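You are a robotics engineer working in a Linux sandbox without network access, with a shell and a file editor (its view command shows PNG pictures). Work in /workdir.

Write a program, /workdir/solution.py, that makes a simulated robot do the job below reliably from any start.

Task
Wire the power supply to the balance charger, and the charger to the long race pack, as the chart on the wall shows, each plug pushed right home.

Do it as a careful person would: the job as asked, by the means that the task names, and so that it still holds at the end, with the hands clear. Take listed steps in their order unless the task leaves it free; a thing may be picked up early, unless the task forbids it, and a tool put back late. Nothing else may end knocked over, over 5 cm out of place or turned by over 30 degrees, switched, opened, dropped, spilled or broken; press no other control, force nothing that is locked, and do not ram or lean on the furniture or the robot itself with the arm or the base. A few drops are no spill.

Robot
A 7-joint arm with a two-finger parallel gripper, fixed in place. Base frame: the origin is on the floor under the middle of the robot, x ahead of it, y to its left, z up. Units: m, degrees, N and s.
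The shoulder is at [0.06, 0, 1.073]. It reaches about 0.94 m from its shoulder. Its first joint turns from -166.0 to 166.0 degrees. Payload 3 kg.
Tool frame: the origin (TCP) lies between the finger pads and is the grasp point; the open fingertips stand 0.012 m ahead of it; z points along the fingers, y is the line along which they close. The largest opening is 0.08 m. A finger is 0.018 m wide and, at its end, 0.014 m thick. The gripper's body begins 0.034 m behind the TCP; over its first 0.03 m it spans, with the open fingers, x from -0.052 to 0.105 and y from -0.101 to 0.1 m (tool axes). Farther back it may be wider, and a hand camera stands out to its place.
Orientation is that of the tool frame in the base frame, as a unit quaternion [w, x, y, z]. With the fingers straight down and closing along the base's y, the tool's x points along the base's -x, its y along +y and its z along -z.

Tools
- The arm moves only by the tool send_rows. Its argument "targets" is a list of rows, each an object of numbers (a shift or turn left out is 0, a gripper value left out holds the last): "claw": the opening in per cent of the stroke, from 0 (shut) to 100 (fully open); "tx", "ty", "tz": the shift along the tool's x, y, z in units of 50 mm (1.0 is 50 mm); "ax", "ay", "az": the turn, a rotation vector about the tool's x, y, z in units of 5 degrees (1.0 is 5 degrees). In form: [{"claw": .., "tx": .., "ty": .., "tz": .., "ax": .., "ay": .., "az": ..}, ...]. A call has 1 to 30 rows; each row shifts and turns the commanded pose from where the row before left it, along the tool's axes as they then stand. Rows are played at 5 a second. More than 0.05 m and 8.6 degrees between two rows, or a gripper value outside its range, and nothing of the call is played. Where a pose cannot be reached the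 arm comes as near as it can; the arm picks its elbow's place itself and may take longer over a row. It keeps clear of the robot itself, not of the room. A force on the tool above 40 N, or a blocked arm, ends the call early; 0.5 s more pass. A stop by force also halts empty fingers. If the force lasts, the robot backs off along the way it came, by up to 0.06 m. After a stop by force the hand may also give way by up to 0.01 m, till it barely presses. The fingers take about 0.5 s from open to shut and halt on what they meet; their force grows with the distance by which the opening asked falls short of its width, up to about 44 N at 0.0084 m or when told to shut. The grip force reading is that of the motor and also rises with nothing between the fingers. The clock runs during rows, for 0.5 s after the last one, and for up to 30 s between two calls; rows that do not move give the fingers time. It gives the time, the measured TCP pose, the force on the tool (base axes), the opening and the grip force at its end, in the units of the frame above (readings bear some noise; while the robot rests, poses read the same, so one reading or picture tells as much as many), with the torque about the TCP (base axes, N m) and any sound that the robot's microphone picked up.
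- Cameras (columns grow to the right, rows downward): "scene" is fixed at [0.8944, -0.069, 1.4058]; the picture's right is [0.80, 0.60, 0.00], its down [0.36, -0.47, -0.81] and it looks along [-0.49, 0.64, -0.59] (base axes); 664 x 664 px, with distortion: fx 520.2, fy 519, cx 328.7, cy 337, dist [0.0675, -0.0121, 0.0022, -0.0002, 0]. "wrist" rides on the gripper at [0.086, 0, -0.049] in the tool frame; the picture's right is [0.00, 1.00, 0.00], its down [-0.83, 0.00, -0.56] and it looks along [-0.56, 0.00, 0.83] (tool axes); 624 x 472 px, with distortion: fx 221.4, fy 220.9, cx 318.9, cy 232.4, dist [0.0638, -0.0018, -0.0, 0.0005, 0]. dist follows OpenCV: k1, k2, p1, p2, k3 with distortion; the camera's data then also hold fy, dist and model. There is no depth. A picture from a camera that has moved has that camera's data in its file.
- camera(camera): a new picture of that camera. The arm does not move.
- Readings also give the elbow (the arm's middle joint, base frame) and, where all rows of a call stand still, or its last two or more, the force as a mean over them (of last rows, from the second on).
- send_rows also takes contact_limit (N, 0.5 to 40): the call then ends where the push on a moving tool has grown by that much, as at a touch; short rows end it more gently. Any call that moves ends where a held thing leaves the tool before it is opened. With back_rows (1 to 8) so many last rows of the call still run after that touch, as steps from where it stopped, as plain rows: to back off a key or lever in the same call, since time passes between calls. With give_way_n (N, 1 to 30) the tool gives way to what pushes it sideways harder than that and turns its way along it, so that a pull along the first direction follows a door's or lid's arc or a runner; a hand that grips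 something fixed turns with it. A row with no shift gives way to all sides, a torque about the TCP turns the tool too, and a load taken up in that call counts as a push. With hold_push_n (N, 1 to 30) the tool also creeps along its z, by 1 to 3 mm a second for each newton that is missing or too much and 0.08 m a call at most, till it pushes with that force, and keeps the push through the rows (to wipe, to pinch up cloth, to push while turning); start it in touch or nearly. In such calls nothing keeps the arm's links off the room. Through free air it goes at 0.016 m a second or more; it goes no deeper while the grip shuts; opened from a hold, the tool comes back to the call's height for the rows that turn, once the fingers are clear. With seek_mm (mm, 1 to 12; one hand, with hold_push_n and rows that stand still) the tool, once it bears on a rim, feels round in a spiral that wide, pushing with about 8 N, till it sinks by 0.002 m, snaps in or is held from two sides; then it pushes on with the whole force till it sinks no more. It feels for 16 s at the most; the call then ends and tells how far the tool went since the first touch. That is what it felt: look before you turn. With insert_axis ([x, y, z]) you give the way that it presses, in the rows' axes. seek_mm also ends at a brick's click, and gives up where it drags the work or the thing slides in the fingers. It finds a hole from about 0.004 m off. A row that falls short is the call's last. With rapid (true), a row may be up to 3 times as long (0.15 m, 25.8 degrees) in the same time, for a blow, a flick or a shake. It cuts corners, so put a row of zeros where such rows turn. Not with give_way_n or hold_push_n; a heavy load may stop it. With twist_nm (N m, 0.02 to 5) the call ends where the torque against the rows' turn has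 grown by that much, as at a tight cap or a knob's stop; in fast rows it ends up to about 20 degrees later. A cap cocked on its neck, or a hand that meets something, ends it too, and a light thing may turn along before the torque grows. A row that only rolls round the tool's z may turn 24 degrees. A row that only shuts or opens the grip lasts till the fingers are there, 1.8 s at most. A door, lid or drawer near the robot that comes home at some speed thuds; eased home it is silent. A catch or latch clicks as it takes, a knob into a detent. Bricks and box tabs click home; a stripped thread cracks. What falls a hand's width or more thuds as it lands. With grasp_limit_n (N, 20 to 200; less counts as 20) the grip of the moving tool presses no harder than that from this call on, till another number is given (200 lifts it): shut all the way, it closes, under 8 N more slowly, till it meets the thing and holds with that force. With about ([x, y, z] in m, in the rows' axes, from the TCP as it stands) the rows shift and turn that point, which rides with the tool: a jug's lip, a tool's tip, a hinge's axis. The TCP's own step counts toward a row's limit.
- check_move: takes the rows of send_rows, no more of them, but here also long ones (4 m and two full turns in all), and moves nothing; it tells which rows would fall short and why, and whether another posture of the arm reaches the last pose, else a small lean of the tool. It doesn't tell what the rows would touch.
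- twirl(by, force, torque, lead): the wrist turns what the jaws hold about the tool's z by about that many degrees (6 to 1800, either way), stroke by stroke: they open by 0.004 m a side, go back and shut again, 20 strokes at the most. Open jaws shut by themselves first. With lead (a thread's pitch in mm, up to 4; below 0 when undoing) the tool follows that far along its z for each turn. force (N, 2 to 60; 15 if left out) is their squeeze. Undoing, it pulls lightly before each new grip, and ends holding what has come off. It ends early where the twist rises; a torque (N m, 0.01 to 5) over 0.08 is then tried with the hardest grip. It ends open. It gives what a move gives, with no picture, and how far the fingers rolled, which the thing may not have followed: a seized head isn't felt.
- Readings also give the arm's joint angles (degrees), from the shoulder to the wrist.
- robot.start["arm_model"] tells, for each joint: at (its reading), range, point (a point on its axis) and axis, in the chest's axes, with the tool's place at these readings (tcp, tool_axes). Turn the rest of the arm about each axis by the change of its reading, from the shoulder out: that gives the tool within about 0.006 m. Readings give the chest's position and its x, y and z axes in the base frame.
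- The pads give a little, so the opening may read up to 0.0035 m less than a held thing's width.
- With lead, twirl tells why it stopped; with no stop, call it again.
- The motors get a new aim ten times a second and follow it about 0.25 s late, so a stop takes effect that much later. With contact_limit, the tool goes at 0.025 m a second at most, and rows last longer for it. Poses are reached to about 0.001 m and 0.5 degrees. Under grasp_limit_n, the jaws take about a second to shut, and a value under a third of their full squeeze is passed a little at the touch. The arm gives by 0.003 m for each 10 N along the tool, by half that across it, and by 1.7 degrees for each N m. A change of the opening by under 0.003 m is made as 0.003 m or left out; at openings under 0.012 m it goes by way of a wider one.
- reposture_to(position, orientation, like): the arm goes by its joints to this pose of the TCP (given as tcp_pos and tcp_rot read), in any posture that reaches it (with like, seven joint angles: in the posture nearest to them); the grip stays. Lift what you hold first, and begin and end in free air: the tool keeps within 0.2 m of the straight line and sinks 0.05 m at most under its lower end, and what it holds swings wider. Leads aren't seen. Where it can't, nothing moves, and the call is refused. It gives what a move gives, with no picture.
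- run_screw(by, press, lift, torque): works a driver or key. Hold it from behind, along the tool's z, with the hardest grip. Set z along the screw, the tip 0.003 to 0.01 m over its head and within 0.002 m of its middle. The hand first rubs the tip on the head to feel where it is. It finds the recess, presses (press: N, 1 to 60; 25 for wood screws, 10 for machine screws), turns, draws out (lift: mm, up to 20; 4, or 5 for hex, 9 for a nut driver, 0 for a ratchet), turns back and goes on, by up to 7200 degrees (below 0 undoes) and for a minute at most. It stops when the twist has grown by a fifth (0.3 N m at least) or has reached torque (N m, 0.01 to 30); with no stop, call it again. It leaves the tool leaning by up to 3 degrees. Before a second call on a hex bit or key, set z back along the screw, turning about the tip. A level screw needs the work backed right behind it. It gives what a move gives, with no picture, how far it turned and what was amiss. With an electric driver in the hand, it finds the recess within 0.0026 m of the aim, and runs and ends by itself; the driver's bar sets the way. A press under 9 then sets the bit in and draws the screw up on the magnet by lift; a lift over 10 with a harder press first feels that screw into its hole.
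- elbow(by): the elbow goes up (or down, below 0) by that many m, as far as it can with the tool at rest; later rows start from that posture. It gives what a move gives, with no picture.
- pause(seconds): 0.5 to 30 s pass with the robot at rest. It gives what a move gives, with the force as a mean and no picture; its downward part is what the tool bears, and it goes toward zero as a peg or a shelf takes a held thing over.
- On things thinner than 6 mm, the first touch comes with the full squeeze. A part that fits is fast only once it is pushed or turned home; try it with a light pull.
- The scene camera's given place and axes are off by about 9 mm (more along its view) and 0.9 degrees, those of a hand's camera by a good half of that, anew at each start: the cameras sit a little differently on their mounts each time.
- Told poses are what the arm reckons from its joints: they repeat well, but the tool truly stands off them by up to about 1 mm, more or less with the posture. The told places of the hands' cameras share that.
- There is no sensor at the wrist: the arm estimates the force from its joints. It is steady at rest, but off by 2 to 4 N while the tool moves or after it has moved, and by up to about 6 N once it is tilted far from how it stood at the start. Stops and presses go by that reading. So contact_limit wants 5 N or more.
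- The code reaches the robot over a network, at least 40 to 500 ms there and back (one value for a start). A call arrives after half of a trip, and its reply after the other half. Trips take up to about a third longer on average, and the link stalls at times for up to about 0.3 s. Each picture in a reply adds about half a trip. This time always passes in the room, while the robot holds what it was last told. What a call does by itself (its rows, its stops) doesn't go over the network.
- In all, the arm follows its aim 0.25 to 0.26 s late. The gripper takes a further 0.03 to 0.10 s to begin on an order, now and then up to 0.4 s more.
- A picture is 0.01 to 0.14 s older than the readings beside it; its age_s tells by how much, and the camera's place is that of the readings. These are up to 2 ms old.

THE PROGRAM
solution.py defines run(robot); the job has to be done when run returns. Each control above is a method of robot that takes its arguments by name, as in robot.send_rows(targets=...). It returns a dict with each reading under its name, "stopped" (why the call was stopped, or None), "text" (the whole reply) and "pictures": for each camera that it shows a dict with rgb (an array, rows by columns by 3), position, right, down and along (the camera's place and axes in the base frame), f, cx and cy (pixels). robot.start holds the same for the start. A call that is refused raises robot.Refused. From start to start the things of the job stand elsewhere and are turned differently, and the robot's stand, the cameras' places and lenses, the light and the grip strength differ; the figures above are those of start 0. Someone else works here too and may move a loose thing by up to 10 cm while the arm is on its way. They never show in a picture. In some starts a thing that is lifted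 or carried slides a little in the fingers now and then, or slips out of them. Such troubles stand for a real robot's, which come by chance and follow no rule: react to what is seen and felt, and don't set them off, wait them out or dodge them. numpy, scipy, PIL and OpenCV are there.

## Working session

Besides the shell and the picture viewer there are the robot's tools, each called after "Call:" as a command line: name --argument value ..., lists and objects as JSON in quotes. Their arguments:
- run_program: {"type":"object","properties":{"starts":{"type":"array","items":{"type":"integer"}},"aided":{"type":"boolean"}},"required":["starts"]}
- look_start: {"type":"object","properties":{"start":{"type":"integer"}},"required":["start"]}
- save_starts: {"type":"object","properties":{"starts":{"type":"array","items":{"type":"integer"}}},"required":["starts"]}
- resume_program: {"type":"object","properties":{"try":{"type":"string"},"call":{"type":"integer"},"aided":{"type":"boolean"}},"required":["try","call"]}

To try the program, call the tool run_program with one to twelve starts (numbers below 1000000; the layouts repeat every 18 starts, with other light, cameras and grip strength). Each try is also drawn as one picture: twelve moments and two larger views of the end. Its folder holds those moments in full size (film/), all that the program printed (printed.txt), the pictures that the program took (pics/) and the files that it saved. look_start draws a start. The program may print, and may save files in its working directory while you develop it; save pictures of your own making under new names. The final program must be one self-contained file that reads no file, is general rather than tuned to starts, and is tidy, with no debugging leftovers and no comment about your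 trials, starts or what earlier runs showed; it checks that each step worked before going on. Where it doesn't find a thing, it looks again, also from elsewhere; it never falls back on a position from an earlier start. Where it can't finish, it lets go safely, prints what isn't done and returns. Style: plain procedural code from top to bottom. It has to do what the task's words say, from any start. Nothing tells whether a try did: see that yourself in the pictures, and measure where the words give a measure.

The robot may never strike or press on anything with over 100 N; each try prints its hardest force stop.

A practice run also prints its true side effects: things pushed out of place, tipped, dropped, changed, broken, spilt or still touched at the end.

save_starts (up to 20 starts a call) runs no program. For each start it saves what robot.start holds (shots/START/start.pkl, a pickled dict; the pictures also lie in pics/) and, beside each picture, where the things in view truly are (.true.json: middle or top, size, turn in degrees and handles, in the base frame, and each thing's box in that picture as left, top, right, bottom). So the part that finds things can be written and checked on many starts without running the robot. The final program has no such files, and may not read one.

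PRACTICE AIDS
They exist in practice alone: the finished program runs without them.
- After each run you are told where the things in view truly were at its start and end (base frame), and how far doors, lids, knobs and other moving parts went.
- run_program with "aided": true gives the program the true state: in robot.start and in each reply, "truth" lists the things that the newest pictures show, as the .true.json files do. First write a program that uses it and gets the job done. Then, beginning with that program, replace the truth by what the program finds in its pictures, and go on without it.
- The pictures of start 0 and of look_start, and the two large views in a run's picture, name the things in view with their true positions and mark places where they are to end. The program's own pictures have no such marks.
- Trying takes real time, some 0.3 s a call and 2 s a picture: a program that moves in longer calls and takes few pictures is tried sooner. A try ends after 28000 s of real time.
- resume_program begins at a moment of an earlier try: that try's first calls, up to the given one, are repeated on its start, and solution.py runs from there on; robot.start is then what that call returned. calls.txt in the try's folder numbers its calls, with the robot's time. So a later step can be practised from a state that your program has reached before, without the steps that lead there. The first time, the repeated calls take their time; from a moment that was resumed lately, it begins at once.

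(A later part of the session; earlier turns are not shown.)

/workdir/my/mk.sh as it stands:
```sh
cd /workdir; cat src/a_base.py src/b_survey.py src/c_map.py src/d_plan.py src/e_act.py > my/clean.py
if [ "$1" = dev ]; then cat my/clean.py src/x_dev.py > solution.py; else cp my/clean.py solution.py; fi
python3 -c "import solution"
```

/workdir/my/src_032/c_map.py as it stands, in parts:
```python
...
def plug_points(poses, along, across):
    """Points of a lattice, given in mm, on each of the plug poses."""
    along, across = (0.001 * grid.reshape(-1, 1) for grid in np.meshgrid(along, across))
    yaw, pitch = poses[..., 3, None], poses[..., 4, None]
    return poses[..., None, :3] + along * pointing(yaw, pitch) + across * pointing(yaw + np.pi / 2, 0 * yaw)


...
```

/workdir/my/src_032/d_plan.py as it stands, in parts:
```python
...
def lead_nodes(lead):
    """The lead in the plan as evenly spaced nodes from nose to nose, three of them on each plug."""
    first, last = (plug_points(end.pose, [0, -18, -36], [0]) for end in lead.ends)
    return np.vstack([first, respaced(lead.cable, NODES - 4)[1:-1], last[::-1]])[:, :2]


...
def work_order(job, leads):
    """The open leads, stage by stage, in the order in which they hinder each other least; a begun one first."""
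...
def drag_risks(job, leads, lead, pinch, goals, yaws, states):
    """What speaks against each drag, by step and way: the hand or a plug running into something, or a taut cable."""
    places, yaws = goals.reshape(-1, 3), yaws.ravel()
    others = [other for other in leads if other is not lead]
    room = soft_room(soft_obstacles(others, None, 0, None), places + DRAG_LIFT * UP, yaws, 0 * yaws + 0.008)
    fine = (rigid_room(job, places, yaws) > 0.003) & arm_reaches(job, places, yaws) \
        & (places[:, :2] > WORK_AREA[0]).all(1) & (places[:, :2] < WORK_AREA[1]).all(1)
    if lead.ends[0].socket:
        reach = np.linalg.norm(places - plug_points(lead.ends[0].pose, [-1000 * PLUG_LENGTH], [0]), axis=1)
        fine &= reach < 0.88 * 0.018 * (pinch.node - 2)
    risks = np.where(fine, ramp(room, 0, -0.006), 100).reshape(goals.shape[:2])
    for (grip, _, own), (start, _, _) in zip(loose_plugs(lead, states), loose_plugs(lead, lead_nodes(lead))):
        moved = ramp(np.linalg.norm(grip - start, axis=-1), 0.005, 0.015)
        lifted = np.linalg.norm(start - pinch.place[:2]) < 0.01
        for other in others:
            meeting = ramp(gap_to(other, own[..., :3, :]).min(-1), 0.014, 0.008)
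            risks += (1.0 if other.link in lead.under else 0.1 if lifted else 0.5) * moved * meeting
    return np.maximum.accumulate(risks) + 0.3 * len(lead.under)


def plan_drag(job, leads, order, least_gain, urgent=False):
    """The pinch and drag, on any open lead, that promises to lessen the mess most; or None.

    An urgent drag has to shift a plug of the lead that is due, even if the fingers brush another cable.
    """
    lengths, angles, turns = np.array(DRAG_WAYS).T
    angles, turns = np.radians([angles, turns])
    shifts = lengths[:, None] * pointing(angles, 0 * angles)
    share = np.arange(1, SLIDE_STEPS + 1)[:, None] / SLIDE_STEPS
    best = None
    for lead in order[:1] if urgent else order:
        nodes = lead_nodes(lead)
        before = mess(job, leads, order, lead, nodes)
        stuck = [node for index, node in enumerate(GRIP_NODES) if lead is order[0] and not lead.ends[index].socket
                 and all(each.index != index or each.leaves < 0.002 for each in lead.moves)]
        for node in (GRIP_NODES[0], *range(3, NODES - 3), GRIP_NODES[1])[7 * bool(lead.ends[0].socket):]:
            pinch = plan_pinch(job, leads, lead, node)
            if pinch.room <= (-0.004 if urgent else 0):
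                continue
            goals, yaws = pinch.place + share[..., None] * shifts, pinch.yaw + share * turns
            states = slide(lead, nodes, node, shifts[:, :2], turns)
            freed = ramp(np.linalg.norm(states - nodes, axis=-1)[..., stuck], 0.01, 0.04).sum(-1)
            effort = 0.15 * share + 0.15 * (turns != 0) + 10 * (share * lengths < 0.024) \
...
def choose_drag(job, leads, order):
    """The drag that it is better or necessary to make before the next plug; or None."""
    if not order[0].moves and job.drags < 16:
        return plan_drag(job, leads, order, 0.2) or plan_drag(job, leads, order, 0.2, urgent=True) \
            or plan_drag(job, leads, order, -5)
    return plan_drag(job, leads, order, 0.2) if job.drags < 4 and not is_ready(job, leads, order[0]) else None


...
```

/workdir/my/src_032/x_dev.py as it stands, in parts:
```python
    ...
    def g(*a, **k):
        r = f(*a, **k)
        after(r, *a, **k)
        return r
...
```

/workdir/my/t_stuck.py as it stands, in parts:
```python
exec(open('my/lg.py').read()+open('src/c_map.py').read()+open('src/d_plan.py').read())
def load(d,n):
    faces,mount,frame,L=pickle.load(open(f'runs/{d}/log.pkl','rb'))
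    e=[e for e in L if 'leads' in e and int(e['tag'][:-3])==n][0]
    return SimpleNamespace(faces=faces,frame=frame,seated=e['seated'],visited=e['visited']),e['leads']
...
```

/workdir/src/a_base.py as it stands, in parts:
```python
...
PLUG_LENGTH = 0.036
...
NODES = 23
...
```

```bash
cd /workdir; python3 - <<'EOF'
s=open('src/d_plan.py').read()
old='''    if lead.ends[0].socket:
        reach = np.linalg.norm(places - plug_points(lead.ends[0].pose, [-1000 * PLUG_LENGTH], [0]), axis=1)
        fine &= reach < 0.88 * 0.018 * (pinch.node - 2)
'''
new='''    if lead.ends[0].socket:
        held = min(pinch.node, NODES - 3)
        spans = [np.linalg.norm(own[..., held, :] - own[..., 2, :], axis=-1) for own in (states, lead_nodes(lead))]
        fine &= spans[0].ravel() < max(0.78 * 0.018 * (held - 2), spans[1])
'''
assert old in s; s=s.replace(old,new)
old='''    for lead in order[:1] if urgent else order:
        nodes = lead_nodes(lead)
'''
new='''    for lead in order[:1] if urgent else order:
        if lead.ends[0].socket and lead.moves:
            continue
        nodes = lead_nodes(lead)
'''
assert old in s; s=s.replace(old,new)
s=s.replace('''    """The pinch and drag, on any open lead, that promises to lessen the mess most; or None.

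    An urgent drag has to shift a plug of the lead that is due, even if the fingers brush another cable.
''','''    """The pinch and drag, on any open lead, that promises to lessen the mess most; or None.

    A begun lead whose other plug can be gripped is left as it lies.
    An urgent drag has to shift a plug of the lead that is due, even if the fingers brush another cable.
''')
open('src/d_plan.py','w').write(s)
EOF
cat my/t_stuck.py | head -20; grep -l . runs/*/dev.txt | xargs grep -h '^END' | tail -45 | cut -c1-220
```

```text
exec(open('my/lg.py').read()+open('src/c_map.py').read()+open('src/d_plan.py').read())
def load(d,n):
    faces,mount,frame,L=pickle.load(open(f'runs/{d}/log.pkl','rb'))
    e=[e for e in L if 'leads' in e and int(e['tag'][:-3])==n][0]
    return SimpleNamespace(faces=faces,frame=frame,seated=e['seated'],visited=e['visited']),e['leads']
if __name__=='__main__':
  for d,n in (('027_start58',8),('027_start61',6),('027_start64',8),('027_start69',8)):
    job,leads=load(d,n); order=work_order(job,leads); l=order[0]
    print(d,l.colour,(1000*l.ends[1].pose[:3]).round())
    for node in range(9,22):
        if node==20: continue
        p=plan_pinch(job,leads,l,node)
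        print('  ',node,(1000*p.place).round(),round(np.degrees(p.yaw)),'room %.1f rigid %.1f'%(p.room*1000,1000*rigid_room(job,p.place[None],np.array([p.yaw]))[0]))
END 10 real1410 dr2 B1 dr2 B1 R0 R0 W3 W3 - - R2 R2 db4 B4 - - - - - LAY B4x B4
END 10 real1899 B1 B1 dr2 dr0 R0 R0 dw3 UNTWIST dr2 dw3 - - - - - - - - LAY B4x B4 B4 W3 W3 R2 - - - - - - - - LAY R2x MOVED NOTAKE R2x MOVED R2
END 10 real1738 dr2 db1 R0 R0 dr2 db1 db1 db1 B1 db1 dr2 B1 dw3 B4 B4 W3 W3 R2 R2
END 10 real1299 dr2 R0 R0 dr2 B1 B1 W3 W3 B4 db4 B4 R2 R2
END 10 real1362 db1 dr2 B1 B1 R0 R0 W3 - - LAY W3x dr2 W3 B4 B4 R2 R2
END 10 real1898 dr2 dr2 B1 B1 R0 dr2 dr0 dr0 R0 dw3 db4 B4 B4 dr2 dw3 W3 W3 R2 - - - - R2
END 10 real1527 db1 db1 R0 R0 dr2 db1 db1 B1 B1 B4 B4 dr2 W3 W3 R2 R2
END 10 real1387 db4 UNTWIST dw3 db1 R0 R0 dr2 B1 - - - B1 W3 W3 R2 R2 B4 B4
END 10 real1912 R0 R0 db4 db1 B1 db1 B1 dw3 R2 R2 W3 W3 B4 B4
END 10 real2469 db1 dr2 dr2 db1 R0 R0 B1 db1 db1 dr2 B1 W3 W3 R2 R2 B4 B4
END 10 real1933 dr2 B1 B1 R0 R0 dw3 db4 W3 dw3 W3 R2 R2 B4 B4
END 10 real1817 B1 B1 R0 R0 dw3 R2 R2 db4 W3 W3 B4 - - - - - - - - LAY B4x B4
END 10 real2182 B1 B1 R0 R0 dw3 R2 R2 db4 W3 W3 db4 db4 db4 db4 B4 db4 B4
END 10 real2052 B1 B1 R0 R0 dr2 dw3 dw3 dw3 R2 R2 B4 dw3 dw3 B4 W3 W3
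END 10 real1824 B1 B1 R0 dr0 R0 W3 W3 R2 dr2 db4 R2 B4 B4
END 10 real1806 db1 db4 dr2 B1 B1 R0 R0 W3 W3 R2 R2 B4 B4
END 10 real2133 dr2 dr2 B1 db1 dr2 B1 R0 R0 dw3 B4 B4 dw3 W3 W3 R2 R2
END 10 real1707 dr2 B1 B1 R0 R0 dw3 R2 R2 W3 W3 B4 B4
END 10 real2031 db1 dr2 B1 B1 R0 R0 db4 W3 W3 R2 db4 dr2 R2 B4 UNTWIST B4
END 10 real2488 R0 FAULTDROP LAY R0x dr0 R0 db4 db4 db1 B1 <pop> FAULTPULL B1 FELT db1 db1 B1 dw3 R2 FAULTDROP LAY R2x dr2 <pop> FAULTPULL R2 FELT dr2 R2 W3 W3 B4 B4 - FELT - FELT - FELT
END 3 real3726 B1 FAULTDROP LAY B1x B1 dr2 dr0 R0 <pop> FAULTPULL R0 FELT db4 db4 UNTWIST db4 UNTWIST dw3 UNTWIST dr2 db4 db4 UNTWIST db4 db4 db4 dw3 db4 dw3 UNTWIST db4 db4 dr2 dr2 dr2 UNTWIST dr2 UNTWIST dr2 dr2 db4 db
END 3 real3531 B1 FAULTDROP LAY B1x B1 R0 <pop> FAULTPULL R0 FELT db4 dw3 dw3 db4 db4 dw3 dw3 dw3 dr2 dr2 dr2 dw3 dw3 dw3 dw3 dw3 dr2 db4 db4 dr2 dr2 dr2 NOTAKE dr2 dr2 dr2 dr2 dr2 dr2 dr2 dr2 dr2 dr2 dr2 dr2 dr2 dr2 dr2
END 3 real3538 db1 dr2 - - - B1 FAULTDROP LAY B1x B1 R0 <pop> FAULTPULL R0 FELT dw3 dr2 dr2 MISSINGw MISSINGw dw3 dw3 dw3 dr2 db4 db4 db4 db4 db4 db4 db4 db4 db4 db4 db4 db4 db4 db4 db4 db4 db4 db4 db4 UNTWIST db4 db4 db
END 10 real2251 db1 db4 dr2 B1 FAULTDROP LAY B1x B1 R0 <pop> FAULTPULL R0 FELT db4 dw3 dr0 R0 W3 FAULTDROP LAY W3x dw3 <pop> FAULTPULL W3 FELT dw3 W3 R2 R2 B4 B4 - FELT - FELT - FELT
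END 3 real3576 db1 dr2 UNTWIST B1 FAULTDROP LAY B1x B1 R0 <pop> FAULTPULL R0 FELT db4 dw3 dw3 dw3 db4 dw3 dw3 dr2 UNTWIST db4 dw3 db4 db4 db4 dw3 dw3 dw3 db4 dr2 dw3 dw3 dw3 dw3 dw3 db4 UNTWIST db4 dr2 dw3 dw3 dw3 dr2 dr
END 7 real1580 B1 <pop> FAULTPULL B1 FELT db1 B1 R0 R0 dr2 dw3 dw3 UNTWIST FAULTDROP LAY B4x B4 B4 W3 <pop> FAULTPULL W3 FELT - FELT
END 9 real1770 FAULTDROP LAY B1x B1 <pop> FAULTPULL B1 FELT db1 B1 R0 R0 dw3 R2 FAULTDROP LAY R2x <pop> FAULTPULL R2 FELT dr2 R2 B4 B4 W3 FAULTQUIT LAY
END 10 real2364 db1 dr2 UNTWIST FAULTDROP LAY B1x B1 B1 <pop> FAULTPULL R0 FELT dr0 R0 R0 dw3 dw3 R2 R2 db4 UNTWIST FAULTDROP LAY W3x W3 <pop> FAULTPULL W3 FELT dw3 UNTWIST dw3 db4 W3 B4 B4
END 10 real2151 dr2 FAULTDROP LAY B1x B1 <pop> FAULTPULL B1 FELT db1 B1 R0 R0 <pop> FAULTPULL W3 FELT dw3 W3 W3 db4 B4 FAULTDROP LAY B4x db4 dr2 db4 B4 R2 R2
END 10 real1876 dr2 B1 B1 R0 <pop> FAULTPULL R0 FELT dr0 <pop> FAULTPULL R0 FELT dr0 FAULTDROP LAY R0x R0 FAULTDROP LAY W3x W3 W3 B4 B4 R2 R2
END 10 real2413 B1 B1 R0 FAULTDROP LAY R0x db4 NOTAKE dr0 dr0 dr0 <pop> FAULTPULL R0 FELT dr0 dr0 R0 dw3 R2 R2 dw3 FAULTDROP LAY B4x B4 <pop> FAULTPULL B4 FELT db4 B4 W3 W3
END 9 real2562 db1 R0 R0 dr2 db1 db1 db1 <pop> FAULTPULL B1 FELT db1 db1 db1 dr2 B1 dw3 db1 B1 FAULTDROP LAY B4x B4 <pop> FAULTPULL B4 FELT - FELT db4 B4 FAULTDROP LAY W3x W3 W3 R2 FAULTQUIT LAY
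END 10 real2529 db1 dr2 <pop> FAULTPULL B1 FELT db1 B1 dr2 dr0 dr0 dr0 B1 dr2 R0 FAULTDROP LAY R0x R0 B4 B4 dw3 FAULTDROP LAY W3x dw3 <pop> FAULTPULL W3 UNTWIST FELT - FELT dw3 dw3 W3 W3 dr2 R2 R2
END 10 real363 dw3 UNTWIST - FELT W3 R2 dr2 UNTWIST R2
END 10 real893 db1 MISSINGb tb1 B1 R0 R0 dr2 dw3 B4 B4 dw3 W3 W3 R2 R2
END 0 real14 
END 10 real2110 db1 R0 R0 dr2 dw3 db1 db1 B1 tb1 dr2 db1 B1 B4 B4 W3 W3 R2 R2
END 5 real1981 B1 - B1 R0 R0 dr2 dw3 dw3 dw3 R2 tr2 <thud> dr2 dr2 tr2 <thud> MISSINGr MISSINGr MISSINGr dw3 MISSINGr MISSINGr MISSINGr MISSINGr MISSINGr
END 10 real1715 B1 B1 LAY R0x dr0 R0 R0 W3 W3 R2 db4 dr2 R2 B4 B4
END 10 real1806 db1 dw3 dr2 B1 B1 R0 R0 db4 W3 W3 R2 R2 B4 B4
END 10 real2245 dr2 dr2 B1 dr2 tb1 db1 db1 B1 NOTAKE dr2 dr2 R0 R0 dw3 B4 B4 dw3 W3 W3 R2 R2
END 10 real1867 dr2 B1 - - B1 R0 R0 W3 W3 db4 B4 db4 db4 db4 db4 B4 dr2 R2 R2
END 10 real1800 B1 B1 dr2 dr0 R0 R0 dw3 UNTWIST dw3 B4 B4 W3 W3 R2 dr2 UNTWIST R2
END 10 real1896 dr2 dr2 B1 db1 dr2 B1 R0 R0 dw3 B4 B4 W3 W3 R2 R2
END 10 real2197 dr2 dr2 B1 db1 tb1 tb1 dr2 B1 R0 R0 dw3 dr2 db4 UNTWIST B4 B4 dw3 W3 W3 R2 R2
```

```bash
cd /workdir; cat > my/t_beg.py <<'EOF'
exec(open('my/t_stuck.py').read().split("if __name__")[0])
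import os
for f in sorted(glob.glob(sys.argv[1])):
    d=f.split('/')[1]
    try: faces,mount,frame,L=pickle.load(open(f,'rb'))
    except Exception as e: continue
    k=0
    for e in L:
        if 'leads' in e and e.get('drag') is not None and e['drag'].lead.ends[0].socket and k<4:
            job=SimpleNamespace(faces=faces,frame=frame,seated=e['seated'],visited=[],drags=0); leads=e['leads']
            if not hasattr(leads[0],'hooked'): continue
            order=work_order(job,leads); g=choose_drag(job,leads,order); o=e['drag']; k+=1
            print(d,e['tag'],'moves',len(order[0].moves),'old',o.lead.colour,o.pinch.node,(1000*o.goal[:2]).round(),round(o.gain,1),'new',g and (g.lead.colour,g.pinch.node,*(1000*g.goal[:2]).round().tolist(),round(float(g.gain),1)),flush=True)
EOF
(python3 my/t_beg.py 'runs/032*/log.pkl' > my/o1.txt 2>&1 &  python3 my/t_beg.py 'runs/02[678]*/log.pkl' > my/o2.txt 2>&1; wait); cat my/o1.txt my/o2.txt
```

```text
032_start114 9map moves 1 old black 19 [-255.  108.] 1.5 new ('red', 16, -319.0, -93.0, 0.7)
032_start114 11map moves 1 old black 16 [-219.   79.] 1.2 new ('red', 3, -251.0, -91.0, 0.5)
032_start117 10map moves 1 old red 21 [-220.  -67.] 0.5 new None
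032_start117 11map moves 1 old red 21 [-224.  -80.] 0.9 new ('black', 19, -249.0, -275.0, 0.7)
032_start117 12map moves 1 old red 21 [-221.  -76.] 0.6 new None
032_start117 13map moves 1 old red 21 [-221.  -80.] 0.5 new None
032_start119 11map moves 1 old red 18 [-193. -100.] 1.0 new None
032_start121 5map moves 0 old black 19 [-108.  -18.] 2.3 new ('black', 19, -108.0, -18.0, 2.3)
032_start121 6map moves 1 old black 19 [-169.   51.] 1.8 new ('red', 19, -266.0, -43.0, 1.8)
032_start121 7map moves 1 old black 14 [-165.  119.] 1.6 new ('red', 19, -251.0, -28.0, 0.9)
032_start127 10map moves 1 old black 21 [-170. -348.] 1.7 new ('red', 4, -271.0, -85.0, 1.6)
032_start127 11map moves 0 old black 16 [-157. -319.] 1.9 new ('red', 4, -273.0, -23.0, 1.5)
032_start127 12map moves 1 old black 21 [-175. -341.] 1.9 new ('red', 5, -282.0, -133.0, 1.6)
032_start127 13map moves 0 old black 16 [-249. -168.] 1.7 new ('black', 17, -242.0, -183.0, 1.4)
032_start130 14map moves 0 old red 16 [-245. -154.] 2.6 new ('red', 17, -234.0, -162.0, 2.6)
032_start139 4map moves 1 old black 16 [-192.  -24.] 1.0 new ('red', 3, -234.0, -46.0, 0.9)
032_start157 4map moves 1 old black 18 [-247.   68.] 1.0 new ('black', 16, -294.0, -297.0, 0.3)
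032_start157 5map moves 1 old black 18 [-273.   45.] 1.2 new ('red', 6, -264.0, -32.0, 0.5)
032_start157 6map moves 1 old black 21 [-179.   80.] 1.0 new ('red', 3, -246.0, 33.0, 0.6)
Traceback (most recent call last):
  File "/workdir/my/t_beg.py", line 13, in <module>
    print(d,e['tag'],'moves',len(order[0].moves),'old',o.lead.colour,o.pinch.node,(1000*o.goal[:2]).round(),round(o.gain,1),'new',g and (g.lead.colour,g.pinch.node,*(1000*g.goal[:2]).round().tolist(),round(float(g.gain),1)),flush=True)
                                                                     ^^^^^^^^^^^^
AttributeError: 'types.SimpleNamespace' object has no attribute 'node'
```

```bash
cd /workdir; python3 my/seq.py "032_start114:8-12 032_start157:3-8 032_start121:4-8" "y0=0.32,y1=-0.3,S=560"; cp my/z.png my/z2.png; python3 my/seq.py "032_start127:9-15" "y0=0.1,y1=-0.56,S=560"; python3 - <<'EOF'
import cv2,numpy as np
a=cv2.imread('my/z2.png');b=cv2.imread('my/z.png');w=max(a.shape[1],b.shape[1])
p=lambda x:np.pad(x,((0,0),(0,w-x.shape[1]),(0,0)))
cv2.imwrite('my/z.png',np.vstack([p(a),p(b)]))
EOF
```

```text
(no output)
```

View /workdir/my/z.png

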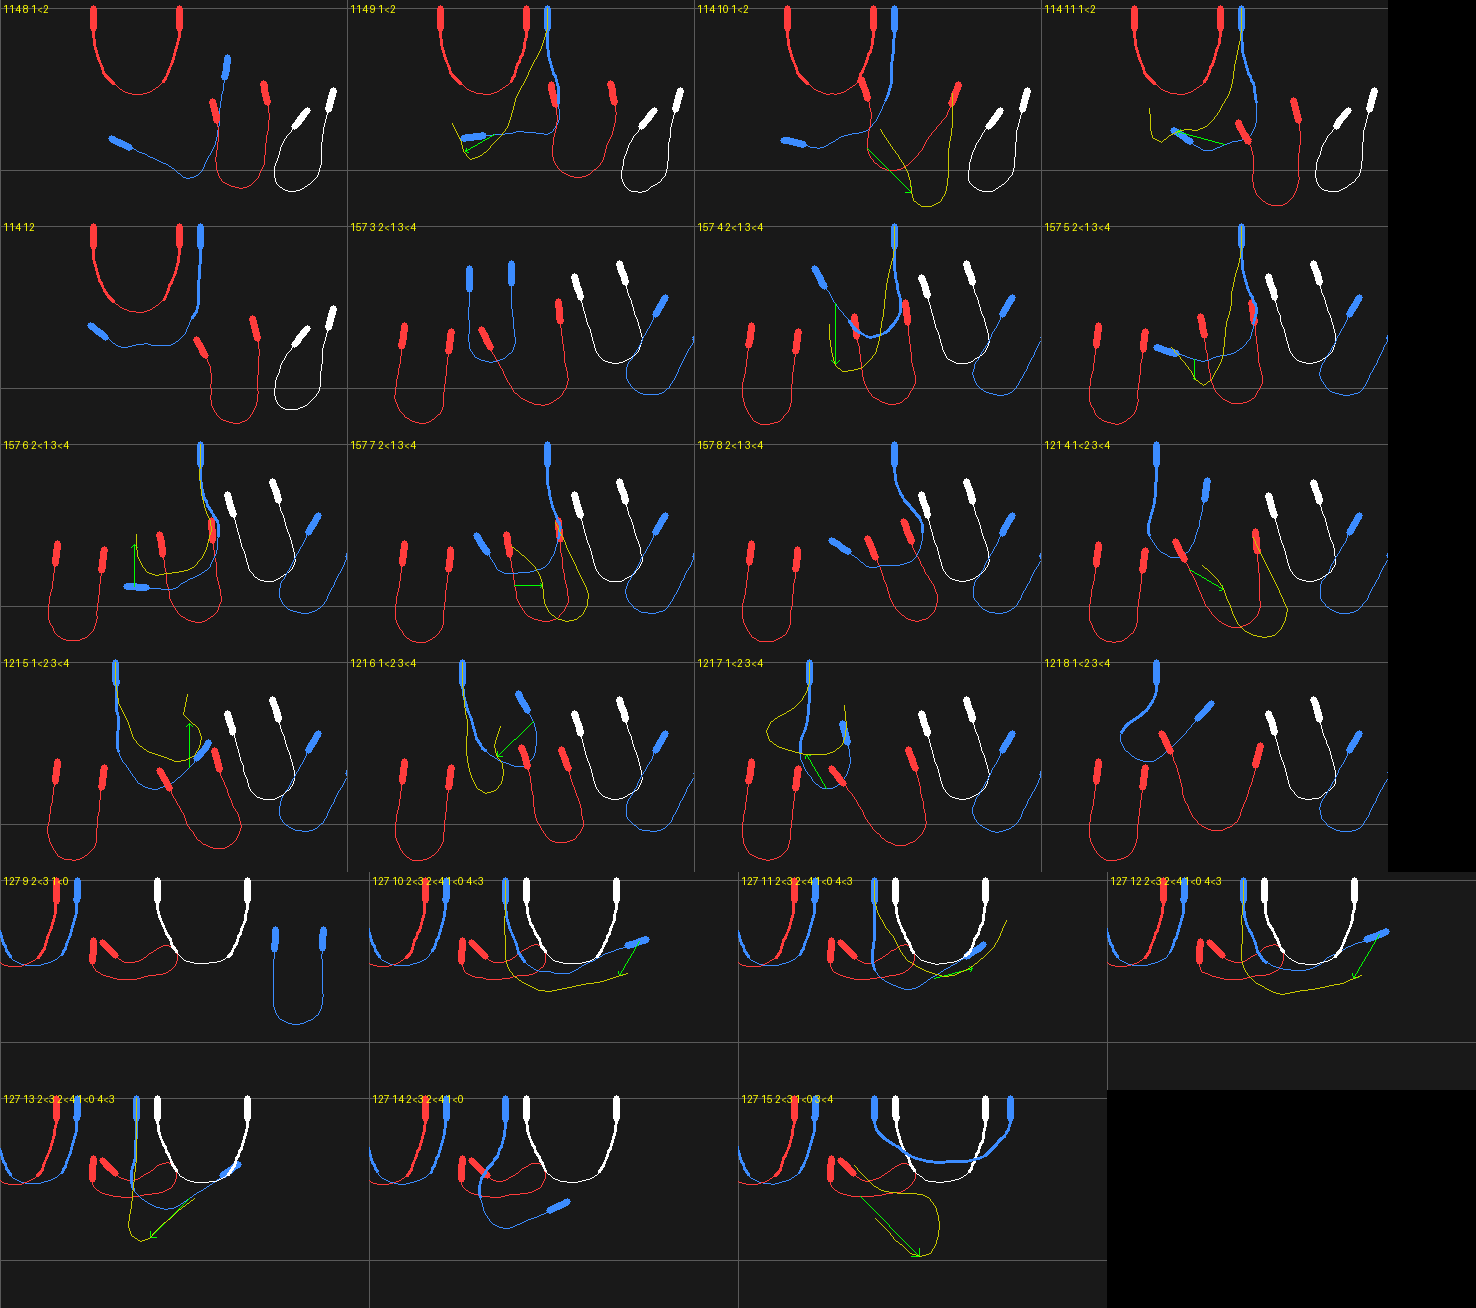

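```bash
cd /workdir; sh my/mk.sh dev
```

```text
(no output)
```

Call:
run_program --starts '[112,117,206,200,201,207,212,214,215,203]' --aided true

```text
start 112: the program ran to its end; ended at 1109 s after 556 calls; force stops 0; side effects: none; picture: runs/035_start112/film.png
truly, at the start (base frame, m): red charging lead middle [0.416, 0.511, 0.753]; red lead plug middle [0.516, 0.566, 0.755], turned -83.0 degrees; red lead plug middle [0.526, 0.482, 0.755], turned -83.0 degrees; black charging lead middle [0.438, 0.408, 0.753]; black lead plug middle [0.55, 0.388, 0.755], turned -122.0 degrees; black lead plug middle [0.506, 0.316, 0.755], turned -122.0 degrees; red charging lead middle [0.388, 0.17, 0.753]; red lead plug middle [0.484, 0.232, 0.755], turned -79.0 degrees; red lead plug middle [0.5, 0.149, 0.755], turned -79.0 degrees; white charging lead middle [0.379, 0.066, 0.753]; white lead plug middle [0.474, 0.112, 0.755], turned -90.0 degrees; white lead plug middle [0.489, 0.028, 0.755], turned -87.0 degrees; black charging lead middle [0.37, 0.044, 0.753]; black lead plug middle [0.483, 0.062, 0.755], turned -102.0 degrees; black lead plug middle [0.463, -0.02, 0.755], turned -103.0 degrees
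truly, at the end (base frame, m): red charging lead middle [0.485, 0.378, 0.773]; red lead plug middle [0.583, 0.455, 0.792], turned -90.0 degrees; red lead plug middle [0.583, 0.302, 0.792], turned -90.0 degrees; black charging lead middle [0.485, 0.34, 0.772]; black lead plug middle [0.583, 0.415, 0.792], turned -90.0 degrees; black lead plug middle [0.583, 0.264, 0.792], turned -90.0 degrees; red charging lead middle [0.489, 0.102, 0.775]; red lead plug middle [0.583, 0.196, 0.792], turned -90.0 degrees; red lead plug middle [0.583, 0.005, 0.792], turned -90.0 degrees; white charging lead middle [0.486, 0.04, 0.771]; white lead plug middle [0.58, 0.12, 0.792], turned -90.0 degrees; white lead plug middle [0.58, -0.04, 0.792], turned -90.0 degrees; black charging lead middle [0.503, 0.037, 0.776]; black lead plug middle [0.583, 0.158, 0.792], turned -90.0 degrees; black lead plug middle [0.583, -0.085, 0.792], turned -90.0 degrees
All five leads are plugged in as the chart shows.

start 117: the program ran to its end; ended at 1117 s after 592 calls; force stops 1, the hardest at 40 N; side effects: none; picture: runs/035_start117/film.png
truly, at the start (base frame, m): red charging lead middle [0.112, 0.545, 0.753]; red lead plug middle [0.142, 0.655, 0.755], turned -37.0 degrees; red lead plug middle [0.209, 0.604, 0.755], turned -37.0 degrees; black charging lead middle [0.241, 0.451, 0.753]; black lead plug middle [0.255, 0.564, 0.755], turned -29.0 degrees; black lead plug middle [0.329, 0.524, 0.755], turned -29.0 degrees; red charging lead middle [0.441, 0.3, 0.753]; red lead plug middle [0.479, 0.406, 0.755], turned -39.0 degrees; red lead plug middle [0.544, 0.353, 0.755], turned -39.0 degrees; white charging lead middle [0.465, 0.29, 0.753]; white lead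 plug middle [0.515, 0.389, 0.755], turned -49.0 degrees; white lead plug middle [0.57, 0.326, 0.755], turned -49.0 degrees; black charging lead middle [0.402, 0.182, 0.752]; black lead plug middle [0.485, 0.261, 0.755], turned -68.0 degrees; black lead plug middle [0.516, 0.182, 0.755], turned -68.0 degrees
truly, at the end (base frame, m): red charging lead middle [0.287, 0.54, 0.773]; red lead plug middle [0.303, 0.664, 0.792], turned -45.0 degrees; red lead plug middle [0.411, 0.555, 0.792], turned -45.0 degrees; black charging lead middle [0.315, 0.513, 0.771]; black lead plug middle [0.331, 0.635, 0.792], turned -45.0 degrees; black lead plug middle [0.438, 0.529, 0.792], turned -45.0 degrees; red charging lead middle [0.486, 0.349, 0.773]; red lead plug middle [0.486, 0.48, 0.792], turned -45.0 degrees; red lead plug middle [0.621, 0.345, 0.792], turned -45.0 degrees; white charging lead middle [0.544, 0.295, 0.786]; white lead plug middle [0.651, 0.311, 0.792], turned 135.0 degrees; white lead plug middle [0.538, 0.425, 0.792], turned 135.0 degrees; black charging lead middle [0.543, 0.309, 0.776]; black lead plug middle [0.513, 0.453, 0.792], turned -44.0 degrees; black lead plug middle [0.685, 0.282, 0.792], turned -45.0 degrees
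All five leads are plugged in as the chart shows.

start 206: the program ran to its end; ended at 866 s after 439 calls; force stops 0; side effects: none; picture: runs/035_start206/film.png
truly, at the start (base frame, m): red charging lead middle [-0.006, 0.67, 0.752]; red lead plug middle [0.081, 0.744, 0.755], turned -71.0 degrees; red lead plug middle [0.108, 0.664, 0.755], turned -71.0 degrees; black charging lead middle [0.221, 0.466, 0.752]; black lead plug middle [0.23, 0.579, 0.755], turned -26.0 degrees; black lead plug middle [0.305, 0.542, 0.755], turned -26.0 degrees; red charging lead middle [0.261, 0.537, 0.753]; red lead plug middle [0.301, 0.648, 0.755], turned -49.0 degrees; red lead plug middle [0.357, 0.585, 0.755], turned -49.0 degrees; white charging lead middle [0.378, 0.391, 0.753]; white lead plug middle [0.382, 0.502, 0.755], turned -24.0 degrees; white lead plug middle [0.458, 0.467, 0.755], turned -24.0 degrees; black charging lead middle [0.505, 0.272, 0.753]; black lead plug middle [0.565, 0.368, 0.755], turned -53.0 degrees; black lead plug middle [0.615, 0.301, 0.755], turned -53.0 degrees
truly, at the end (base frame, m): red charging lead middle [0.216, 0.682, 0.772]; red lead plug middle [0.232, 0.805, 0.792], turned -45.0 degrees; red lead plug middle [0.34, 0.697, 0.792], turned -45.0 degrees; black charging lead middle [0.244, 0.653, 0.773]; black lead plug middle [0.261, 0.777, 0.792], turned -45.0 degrees; black lead plug middle [0.367, 0.67, 0.792], turned -45.0 degrees; red charging lead middle [0.421, 0.484, 0.776]; red lead plug middle [0.415, 0.622, 0.792], turned -45.0 degrees; red lead plug middle [0.55, 0.487, 0.792], turned -45.0 degrees; white charging lead middle [0.457, 0.443, 0.771]; white lead plug middle [0.467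, 0.566, 0.792], turned -45.0 degrees; white lead plug middle [0.58, 0.453, 0.792], turned -45.0 degrees; black charging lead middle [0.47, 0.451, 0.78]; black lead plug middle [0.442, 0.595, 0.792], turned -45.0 degrees; black lead plug middle [0.614, 0.423, 0.792], turned -45.0 degrees
All five leads are plugged in as the chart shows.

start 200: the program ran to its end; ended at 1059 s after 520 calls; force stops 0; side effects: none; picture: runs/035_start200/film.png
truly, at the start (base frame, m): red charging lead middle [0.023, 0.589, 0.752]; red lead plug middle [0.116, 0.655, 0.755], turned -76.0 degrees; red lead plug middle [0.136, 0.573, 0.755], turned -76.0 degrees; black charging lead middle [0.162, 0.523, 0.753]; black lead plug middle [0.262, 0.578, 0.755], turned -83.0 degrees; black lead plug middle [0.272, 0.495, 0.755], turned -83.0 degrees; red charging lead middle [0.293, 0.501, 0.756]; red lead plug middle [0.318, 0.617, 0.755], turned -64.0 degrees; red lead plug middle [0.355, 0.541, 0.755], turned -64.0 degrees; white charging lead middle [0.352, 0.307, 0.753]; white lead plug middle [0.447, 0.363, 0.755], turned -82.0 degrees; white lead plug middle [0.459, 0.28, 0.755], turned -82.0 degrees; black charging lead middle [0.517, 0.209, 0.753]; black lead plug middle [0.612, 0.273, 0.755], turned -77.0 degrees; black lead plug middle [0.63, 0.191, 0.755], turned -77.0 degrees
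truly, at the end (base frame, m): red charging lead middle [0.252, 0.575, 0.774]; red lead plug middle [0.268, 0.699, 0.792], turned -45.0 degrees; red lead plug middle [0.376, 0.591, 0.792], turned -45.0 degrees; black charging lead middle [0.279, 0.548, 0.772]; black lead plug middle [0.296, 0.671, 0.792], turned -45.0 degrees; black lead plug middle [0.403, 0.564, 0.792], turned -45.0 degrees; red charging lead middle [0.473, 0.376, 0.774]; red lead plug middle [0.451, 0.516, 0.792], turned -45.0 degrees; red lead plug middle [0.586, 0.381, 0.792], turned -45.0 degrees; white charging lead middle [0.492, 0.336, 0.771]; white lead plug middle [0.502, 0.46, 0.792], turned -45.0 degrees; white lead plug middle [0.615, 0.347, 0.792], turned -45.0 degrees; black charging lead middle [0.505, 0.345, 0.78]; black lead plug middle [0.478, 0.489, 0.792], turned -45.0 degrees; black lead plug middle [0.649, 0.317, 0.792], turned -45.0 degrees
All five leads are plugged in as the chart shows.

start 201: the program ran to its end; ended at 852 s after 466 calls; force stops 0; side effects: none; picture: runs/035_start201/film.png
truly, at the start (base frame, m): red charging lead middle [0.092, 0.575, 0.752]; red lead plug middle [0.127, 0.688, 0.755], turned -33.0 degrees; red lead plug middle [0.179, 0.637, 0.755], turned -32.0 degrees; black charging lead middle [0.21, 0.56, 0.753]; black lead plug middle [0.294, 0.637, 0.755], turned -69.0 degrees; black lead plug middle [0.324, 0.558, 0.755], turned -69.0 degrees; red charging lead middle [0.347, 0.413, 0.753]; red lead plug middle [0.36, 0.525, 0.755], turned -26.0 degrees; red lead plug middle [0.435, 0.487, 0.756], turned -30.0 degrees; white charging lead middle [0.45, 0.396, 0.753]; white lead plug middle [0.545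, 0.452, 0.755], turned -81.0 degrees; white lead plug middle [0.558, 0.369, 0.755], turned -81.0 degrees; black charging lead middle [0.511, 0.182, 0.752]; black lead plug middle [0.534, 0.293, 0.755], turned -34.0 degrees; black lead plug middle [0.604, 0.247, 0.755], turned -33.0 degrees
truly, at the end (base frame, m): red charging lead middle [0.287, 0.611, 0.774]; red lead plug middle [0.303, 0.734, 0.792], turned -45.0 degrees; red lead plug middle [0.411, 0.626, 0.792], turned -45.0 degrees; black charging lead middle [0.315, 0.583, 0.771]; black lead plug middle [0.331, 0.706, 0.792], turned -45.0 degrees; black lead plug middle [0.438, 0.599, 0.792], turned -45.0 degrees; red charging lead middle [0.487, 0.418, 0.775]; red lead plug middle [0.486, 0.551, 0.792], turned -45.0 degrees; red lead plug middle [0.621, 0.416, 0.792], turned -45.0 degrees; white charging lead middle [0.527, 0.372, 0.771]; white lead plug middle [0.538, 0.495, 0.792], turned -45.0 degrees; white lead plug middle [0.651, 0.382, 0.792], turned -45.0 degrees; black charging lead middle [0.541, 0.38, 0.781]; black lead plug middle [0.513, 0.524, 0.792], turned -45.0 degrees; black lead plug middle [0.685, 0.352, 0.792], turned -45.0 degrees
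All five leads are plugged in as the chart shows.

start 207: the program ran to its end; ended at 1003 s after 466 calls; force stops 0; side effects: none; picture: runs/035_start207/film.png
truly, at the start (base frame, m): red charging lead middle [0.112, 0.545, 0.753]; red lead plug middle [0.142, 0.655, 0.755], turned -37.0 degrees; red lead plug middle [0.209, 0.604, 0.755], turned -37.0 degrees; black charging lead middle [0.241, 0.451, 0.753]; black lead plug middle [0.255, 0.564, 0.755], turned -29.0 degrees; black lead plug middle [0.329, 0.524, 0.755], turned -29.0 degrees; red charging lead middle [0.441, 0.3, 0.753]; red lead plug middle [0.479, 0.406, 0.755], turned -39.0 degrees; red lead plug middle [0.544, 0.353, 0.755], turned -39.0 degrees; white charging lead middle [0.465, 0.29, 0.753]; white lead plug middle [0.515, 0.389, 0.755], turned -49.0 degrees; white lead plug middle [0.57, 0.326, 0.755], turned -49.0 degrees; black charging lead middle [0.402, 0.182, 0.752]; black lead plug middle [0.485, 0.261, 0.755], turned -68.0 degrees; black lead plug middle [0.516, 0.182, 0.755], turned -68.0 degrees
truly, at the end (base frame, m): red charging lead middle [0.287, 0.54, 0.773]; red lead plug middle [0.303, 0.664, 0.792], turned -45.0 degrees; red lead plug middle [0.411, 0.555, 0.792], turned -45.0 degrees; black charging lead middle [0.315, 0.512, 0.772]; black lead plug middle [0.331, 0.635, 0.792], turned -45.0 degrees; black lead plug middle [0.438, 0.529, 0.792], turned -45.0 degrees; red charging lead middle [0.486, 0.35, 0.772]; red lead plug middle [0.486, 0.48, 0.792], turned -45.0 degrees; red lead plug middle [0.621, 0.345, 0.792], turned -45.0 degrees; white charging lead middle [0.525, 0.303, 0.775]; white lead plug middle [0.538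, 0.425, 0.792], turned -45.0 degrees; white lead plug middle [0.651, 0.311, 0.792], turned -45.0 degrees; black charging lead middle [0.541, 0.31, 0.778]; black lead plug middle [0.513, 0.454, 0.792], turned -45.0 degrees; black lead plug middle [0.685, 0.282, 0.792], turned -45.0 degrees
All five leads are plugged in as the chart shows.

start 212: the program ran to its end; ended at 1123 s after 466 calls; force stops 1, the hardest at 40 N; side effects: none; picture: runs/035_start212/film.png
truly, at the start (base frame, m): red charging lead middle [0.026, 0.557, 0.752]; red lead plug middle [0.027, 0.671, 0.755], turned -23.0 degrees; red lead plug middle [0.105, 0.639, 0.755], turned -23.0 degrees; black charging lead middle [0.14, 0.598, 0.752]; black lead plug middle [0.177, 0.709, 0.755], turned -44.0 degrees; black lead plug middle [0.238, 0.65, 0.755], turned -44.0 degrees; red charging lead middle [0.28, 0.475, 0.753]; red lead plug middle [0.282, 0.589, 0.755], turned -23.0 degrees; red lead plug middle [0.36, 0.556, 0.755], turned -23.0 degrees; white charging lead middle [0.427, 0.34, 0.753]; white lead plug middle [0.455, 0.446, 0.755], turned -40.0 degrees; white lead plug middle [0.519, 0.392, 0.755], turned -40.0 degrees; black charging lead middle [0.277, 0.328, 0.752]; black lead plug middle [0.377, 0.382, 0.755], turned -84.0 degrees; black lead plug middle [0.386, 0.298, 0.755], turned -84.0 degrees
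truly, at the end (base frame, m): red charging lead middle [0.18, 0.646, 0.775]; red lead plug middle [0.197, 0.77, 0.792], turned -45.0 degrees; red lead plug middle [0.305, 0.661, 0.792], turned -45.0 degrees; black charging lead middle [0.212, 0.616, 0.771]; black lead plug middle [0.225, 0.741, 0.792], turned -45.0 degrees; black lead plug middle [0.332, 0.635, 0.792], turned -45.0 degrees; red charging lead middle [0.382, 0.454, 0.771]; red lead plug middle [0.38, 0.586, 0.792], turned -45.0 degrees; red lead plug middle [0.515, 0.451, 0.792], turned -45.0 degrees; white charging lead middle [0.423, 0.407, 0.775]; white lead plug middle [0.432, 0.531, 0.792], turned -45.0 degrees; white lead plug middle [0.544, 0.417, 0.792], turned -46.0 degrees; black charging lead middle [0.435, 0.416, 0.777]; black lead plug middle [0.407, 0.56, 0.792], turned -45.0 degrees; black lead plug middle [0.579, 0.388, 0.792], turned -45.0 degrees
All five leads are plugged in as the chart shows.

start 214: the program ran to its end; ended at 1294 s after 547 calls; force stops 2, the hardest at 40 N; side effects: none; picture: runs/035_start214/film.png
truly, at the start (base frame, m): red charging lead middle [0.064, 0.621, 0.752]; red lead plug middle [0.155, 0.69, 0.755], turned -75.0 degrees; red lead plug middle [0.177, 0.609, 0.755], turned -75.0 degrees; black charging lead middle [0.301, 0.573, 0.753]; black lead plug middle [0.3, 0.687, 0.755], turned -21.0 degrees; black lead plug middle [0.378, 0.657, 0.755], turned -21.0 degrees; red charging lead middle [0.327, 0.468, 0.753]; red lead plug middle [0.392, 0.561, 0.755], turned -57.0 degrees; red lead plug middle [0.438, 0.491, 0.755], turned -56.0 degrees; white charging lead middle [0.322, 0.359, 0.753]; white lead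 plug middle [0.371, 0.459, 0.756], turned -50.0 degrees; white lead plug middle [0.428, 0.392, 0.755], turned -50.0 degrees; black charging lead middle [0.371, 0.261, 0.75]; black lead plug middle [0.469, 0.318, 0.755], turned -81.0 degrees; black lead plug middle [0.482, 0.235, 0.755], turned -81.0 degrees
truly, at the end (base frame, m): red charging lead middle [0.287, 0.611, 0.772]; red lead plug middle [0.303, 0.734, 0.792], turned -45.0 degrees; red lead plug middle [0.411, 0.626, 0.792], turned -45.0 degrees; black charging lead middle [0.314, 0.583, 0.773]; black lead plug middle [0.331, 0.706, 0.792], turned -45.0 degrees; black lead plug middle [0.438, 0.599, 0.792], turned -45.0 degrees; red charging lead middle [0.487, 0.418, 0.774]; red lead plug middle [0.486, 0.551, 0.792], turned -45.0 degrees; red lead plug middle [0.621, 0.416, 0.792], turned -45.0 degrees; white charging lead middle [0.527, 0.372, 0.771]; white lead plug middle [0.538, 0.495, 0.792], turned -45.0 degrees; white lead plug middle [0.651, 0.382, 0.792], turned -46.0 degrees; black charging lead middle [0.54, 0.38, 0.781]; black lead plug middle [0.513, 0.524, 0.792], turned -45.0 degrees; black lead plug middle [0.685, 0.353, 0.792], turned -45.0 degrees
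All five leads are plugged in as the chart shows.

start 215: the program ran to its end; ended at 1080 s after 547 calls; force stops 0; side effects: none; picture: runs/035_start215/film.png
truly, at the start (base frame, m): red charging lead middle [0.041, 0.658, 0.753]; red lead plug middle [0.095, 0.758, 0.755], turned -50.0 degrees; red lead plug middle [0.149, 0.694, 0.755], turned -50.0 degrees; black charging lead middle [0.203, 0.506, 0.753]; black lead plug middle [0.266, 0.602, 0.755], turned -56.0 degrees; black lead plug middle [0.313, 0.532, 0.755], turned -54.0 degrees; red charging lead middle [0.24, 0.453, 0.754]; red lead plug middle [0.277, 0.561, 0.755], turned -41.0 degrees; red lead plug middle [0.34, 0.505, 0.755], turned -41.0 degrees; white charging lead middle [0.376, 0.392, 0.753]; white lead plug middle [0.435, 0.486, 0.755], turned -53.0 degrees; white lead plug middle [0.485, 0.418, 0.755], turned -55.0 degrees; black charging lead middle [0.427, 0.305, 0.753]; black lead plug middle [0.528, 0.358, 0.755], turned -85.0 degrees; black lead plug middle [0.536, 0.274, 0.755], turned -84.0 degrees
truly, at the end (base frame, m): red charging lead middle [0.181, 0.646, 0.772]; red lead plug middle [0.197, 0.77, 0.792], turned -45.0 degrees; red lead plug middle [0.305, 0.662, 0.792], turned -45.0 degrees; black charging lead middle [0.208, 0.618, 0.773]; black lead plug middle [0.225, 0.741, 0.792], turned -45.0 degrees; black lead plug middle [0.332, 0.635, 0.792], turned -45.0 degrees; red charging lead middle [0.381, 0.453, 0.774]; red lead plug middle [0.38, 0.586, 0.792], turned -45.0 degrees; red lead plug middle [0.515, 0.451, 0.792], turned -45.0 degrees; white charging lead middle [0.421, 0.407, 0.771]; white lead plug middle [0.431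, 0.53, 0.792], turned -45.0 degrees; white lead plug middle [0.545, 0.417, 0.792], turned -45.0 degrees; black charging lead middle [0.434, 0.416, 0.781]; black lead plug middle [0.407, 0.56, 0.792], turned -45.0 degrees; black lead plug middle [0.579, 0.388, 0.792], turned -45.0 degrees
All five leads are plugged in as the chart shows.

start 203: the program ran to its end; ended at 1192 s after 555 calls; force stops 1, the hardest at 40 N; side effects: none; picture: runs/035_start203/film.png
truly, at the start (base frame, m): red charging lead middle [0.047, 0.565, 0.752]; red lead plug middle [0.102, 0.665, 0.755], turned -51.0 degrees; red lead plug middle [0.155, 0.6, 0.755], turned -51.0 degrees; black charging lead middle [0.156, 0.478, 0.752]; black lead plug middle [0.236, 0.559, 0.755], turned -66.0 degrees; black lead plug middle [0.27, 0.482, 0.755], turned -66.0 degrees; red charging lead middle [0.307, 0.386, 0.753]; red lead plug middle [0.38, 0.474, 0.755], turned -62.0 degrees; red lead plug middle [0.42, 0.4, 0.755], turned -62.0 degrees; white charging lead middle [0.425, 0.278, 0.755]; white lead plug middle [0.483, 0.361, 0.755], turned -48.0 degrees; white lead plug middle [0.539, 0.298, 0.755], turned -48.0 degrees; black charging lead middle [0.415, 0.169, 0.752]; black lead plug middle [0.41, 0.283, 0.755], turned -19.0 degrees; black lead plug middle [0.49, 0.255, 0.755], turned -19.0 degrees
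truly, at the end (base frame, m): red charging lead middle [0.251, 0.575, 0.774]; red lead plug middle [0.268, 0.699, 0.792], turned -45.0 degrees; red lead plug middle [0.376, 0.591, 0.792], turned -45.0 degrees; black charging lead middle [0.279, 0.549, 0.771]; black lead plug middle [0.296, 0.671, 0.792], turned -45.0 degrees; black lead plug middle [0.403, 0.564, 0.792], turned -45.0 degrees; red charging lead middle [0.45, 0.386, 0.77]; red lead plug middle [0.451, 0.516, 0.792], turned -45.0 degrees; red lead plug middle [0.586, 0.381, 0.792], turned -45.0 degrees; white charging lead middle [0.486, 0.345, 0.775]; white lead plug middle [0.502, 0.459, 0.792], turned -45.0 degrees; white lead plug middle [0.615, 0.347, 0.792], turned -45.0 degrees; black charging lead middle [0.505, 0.346, 0.775]; black lead plug middle [0.478, 0.489, 0.792], turned -44.0 degrees; black lead plug middle [0.649, 0.317, 0.792], turned -46.0 degrees
All five leads are plugged in as the chart shows.
```

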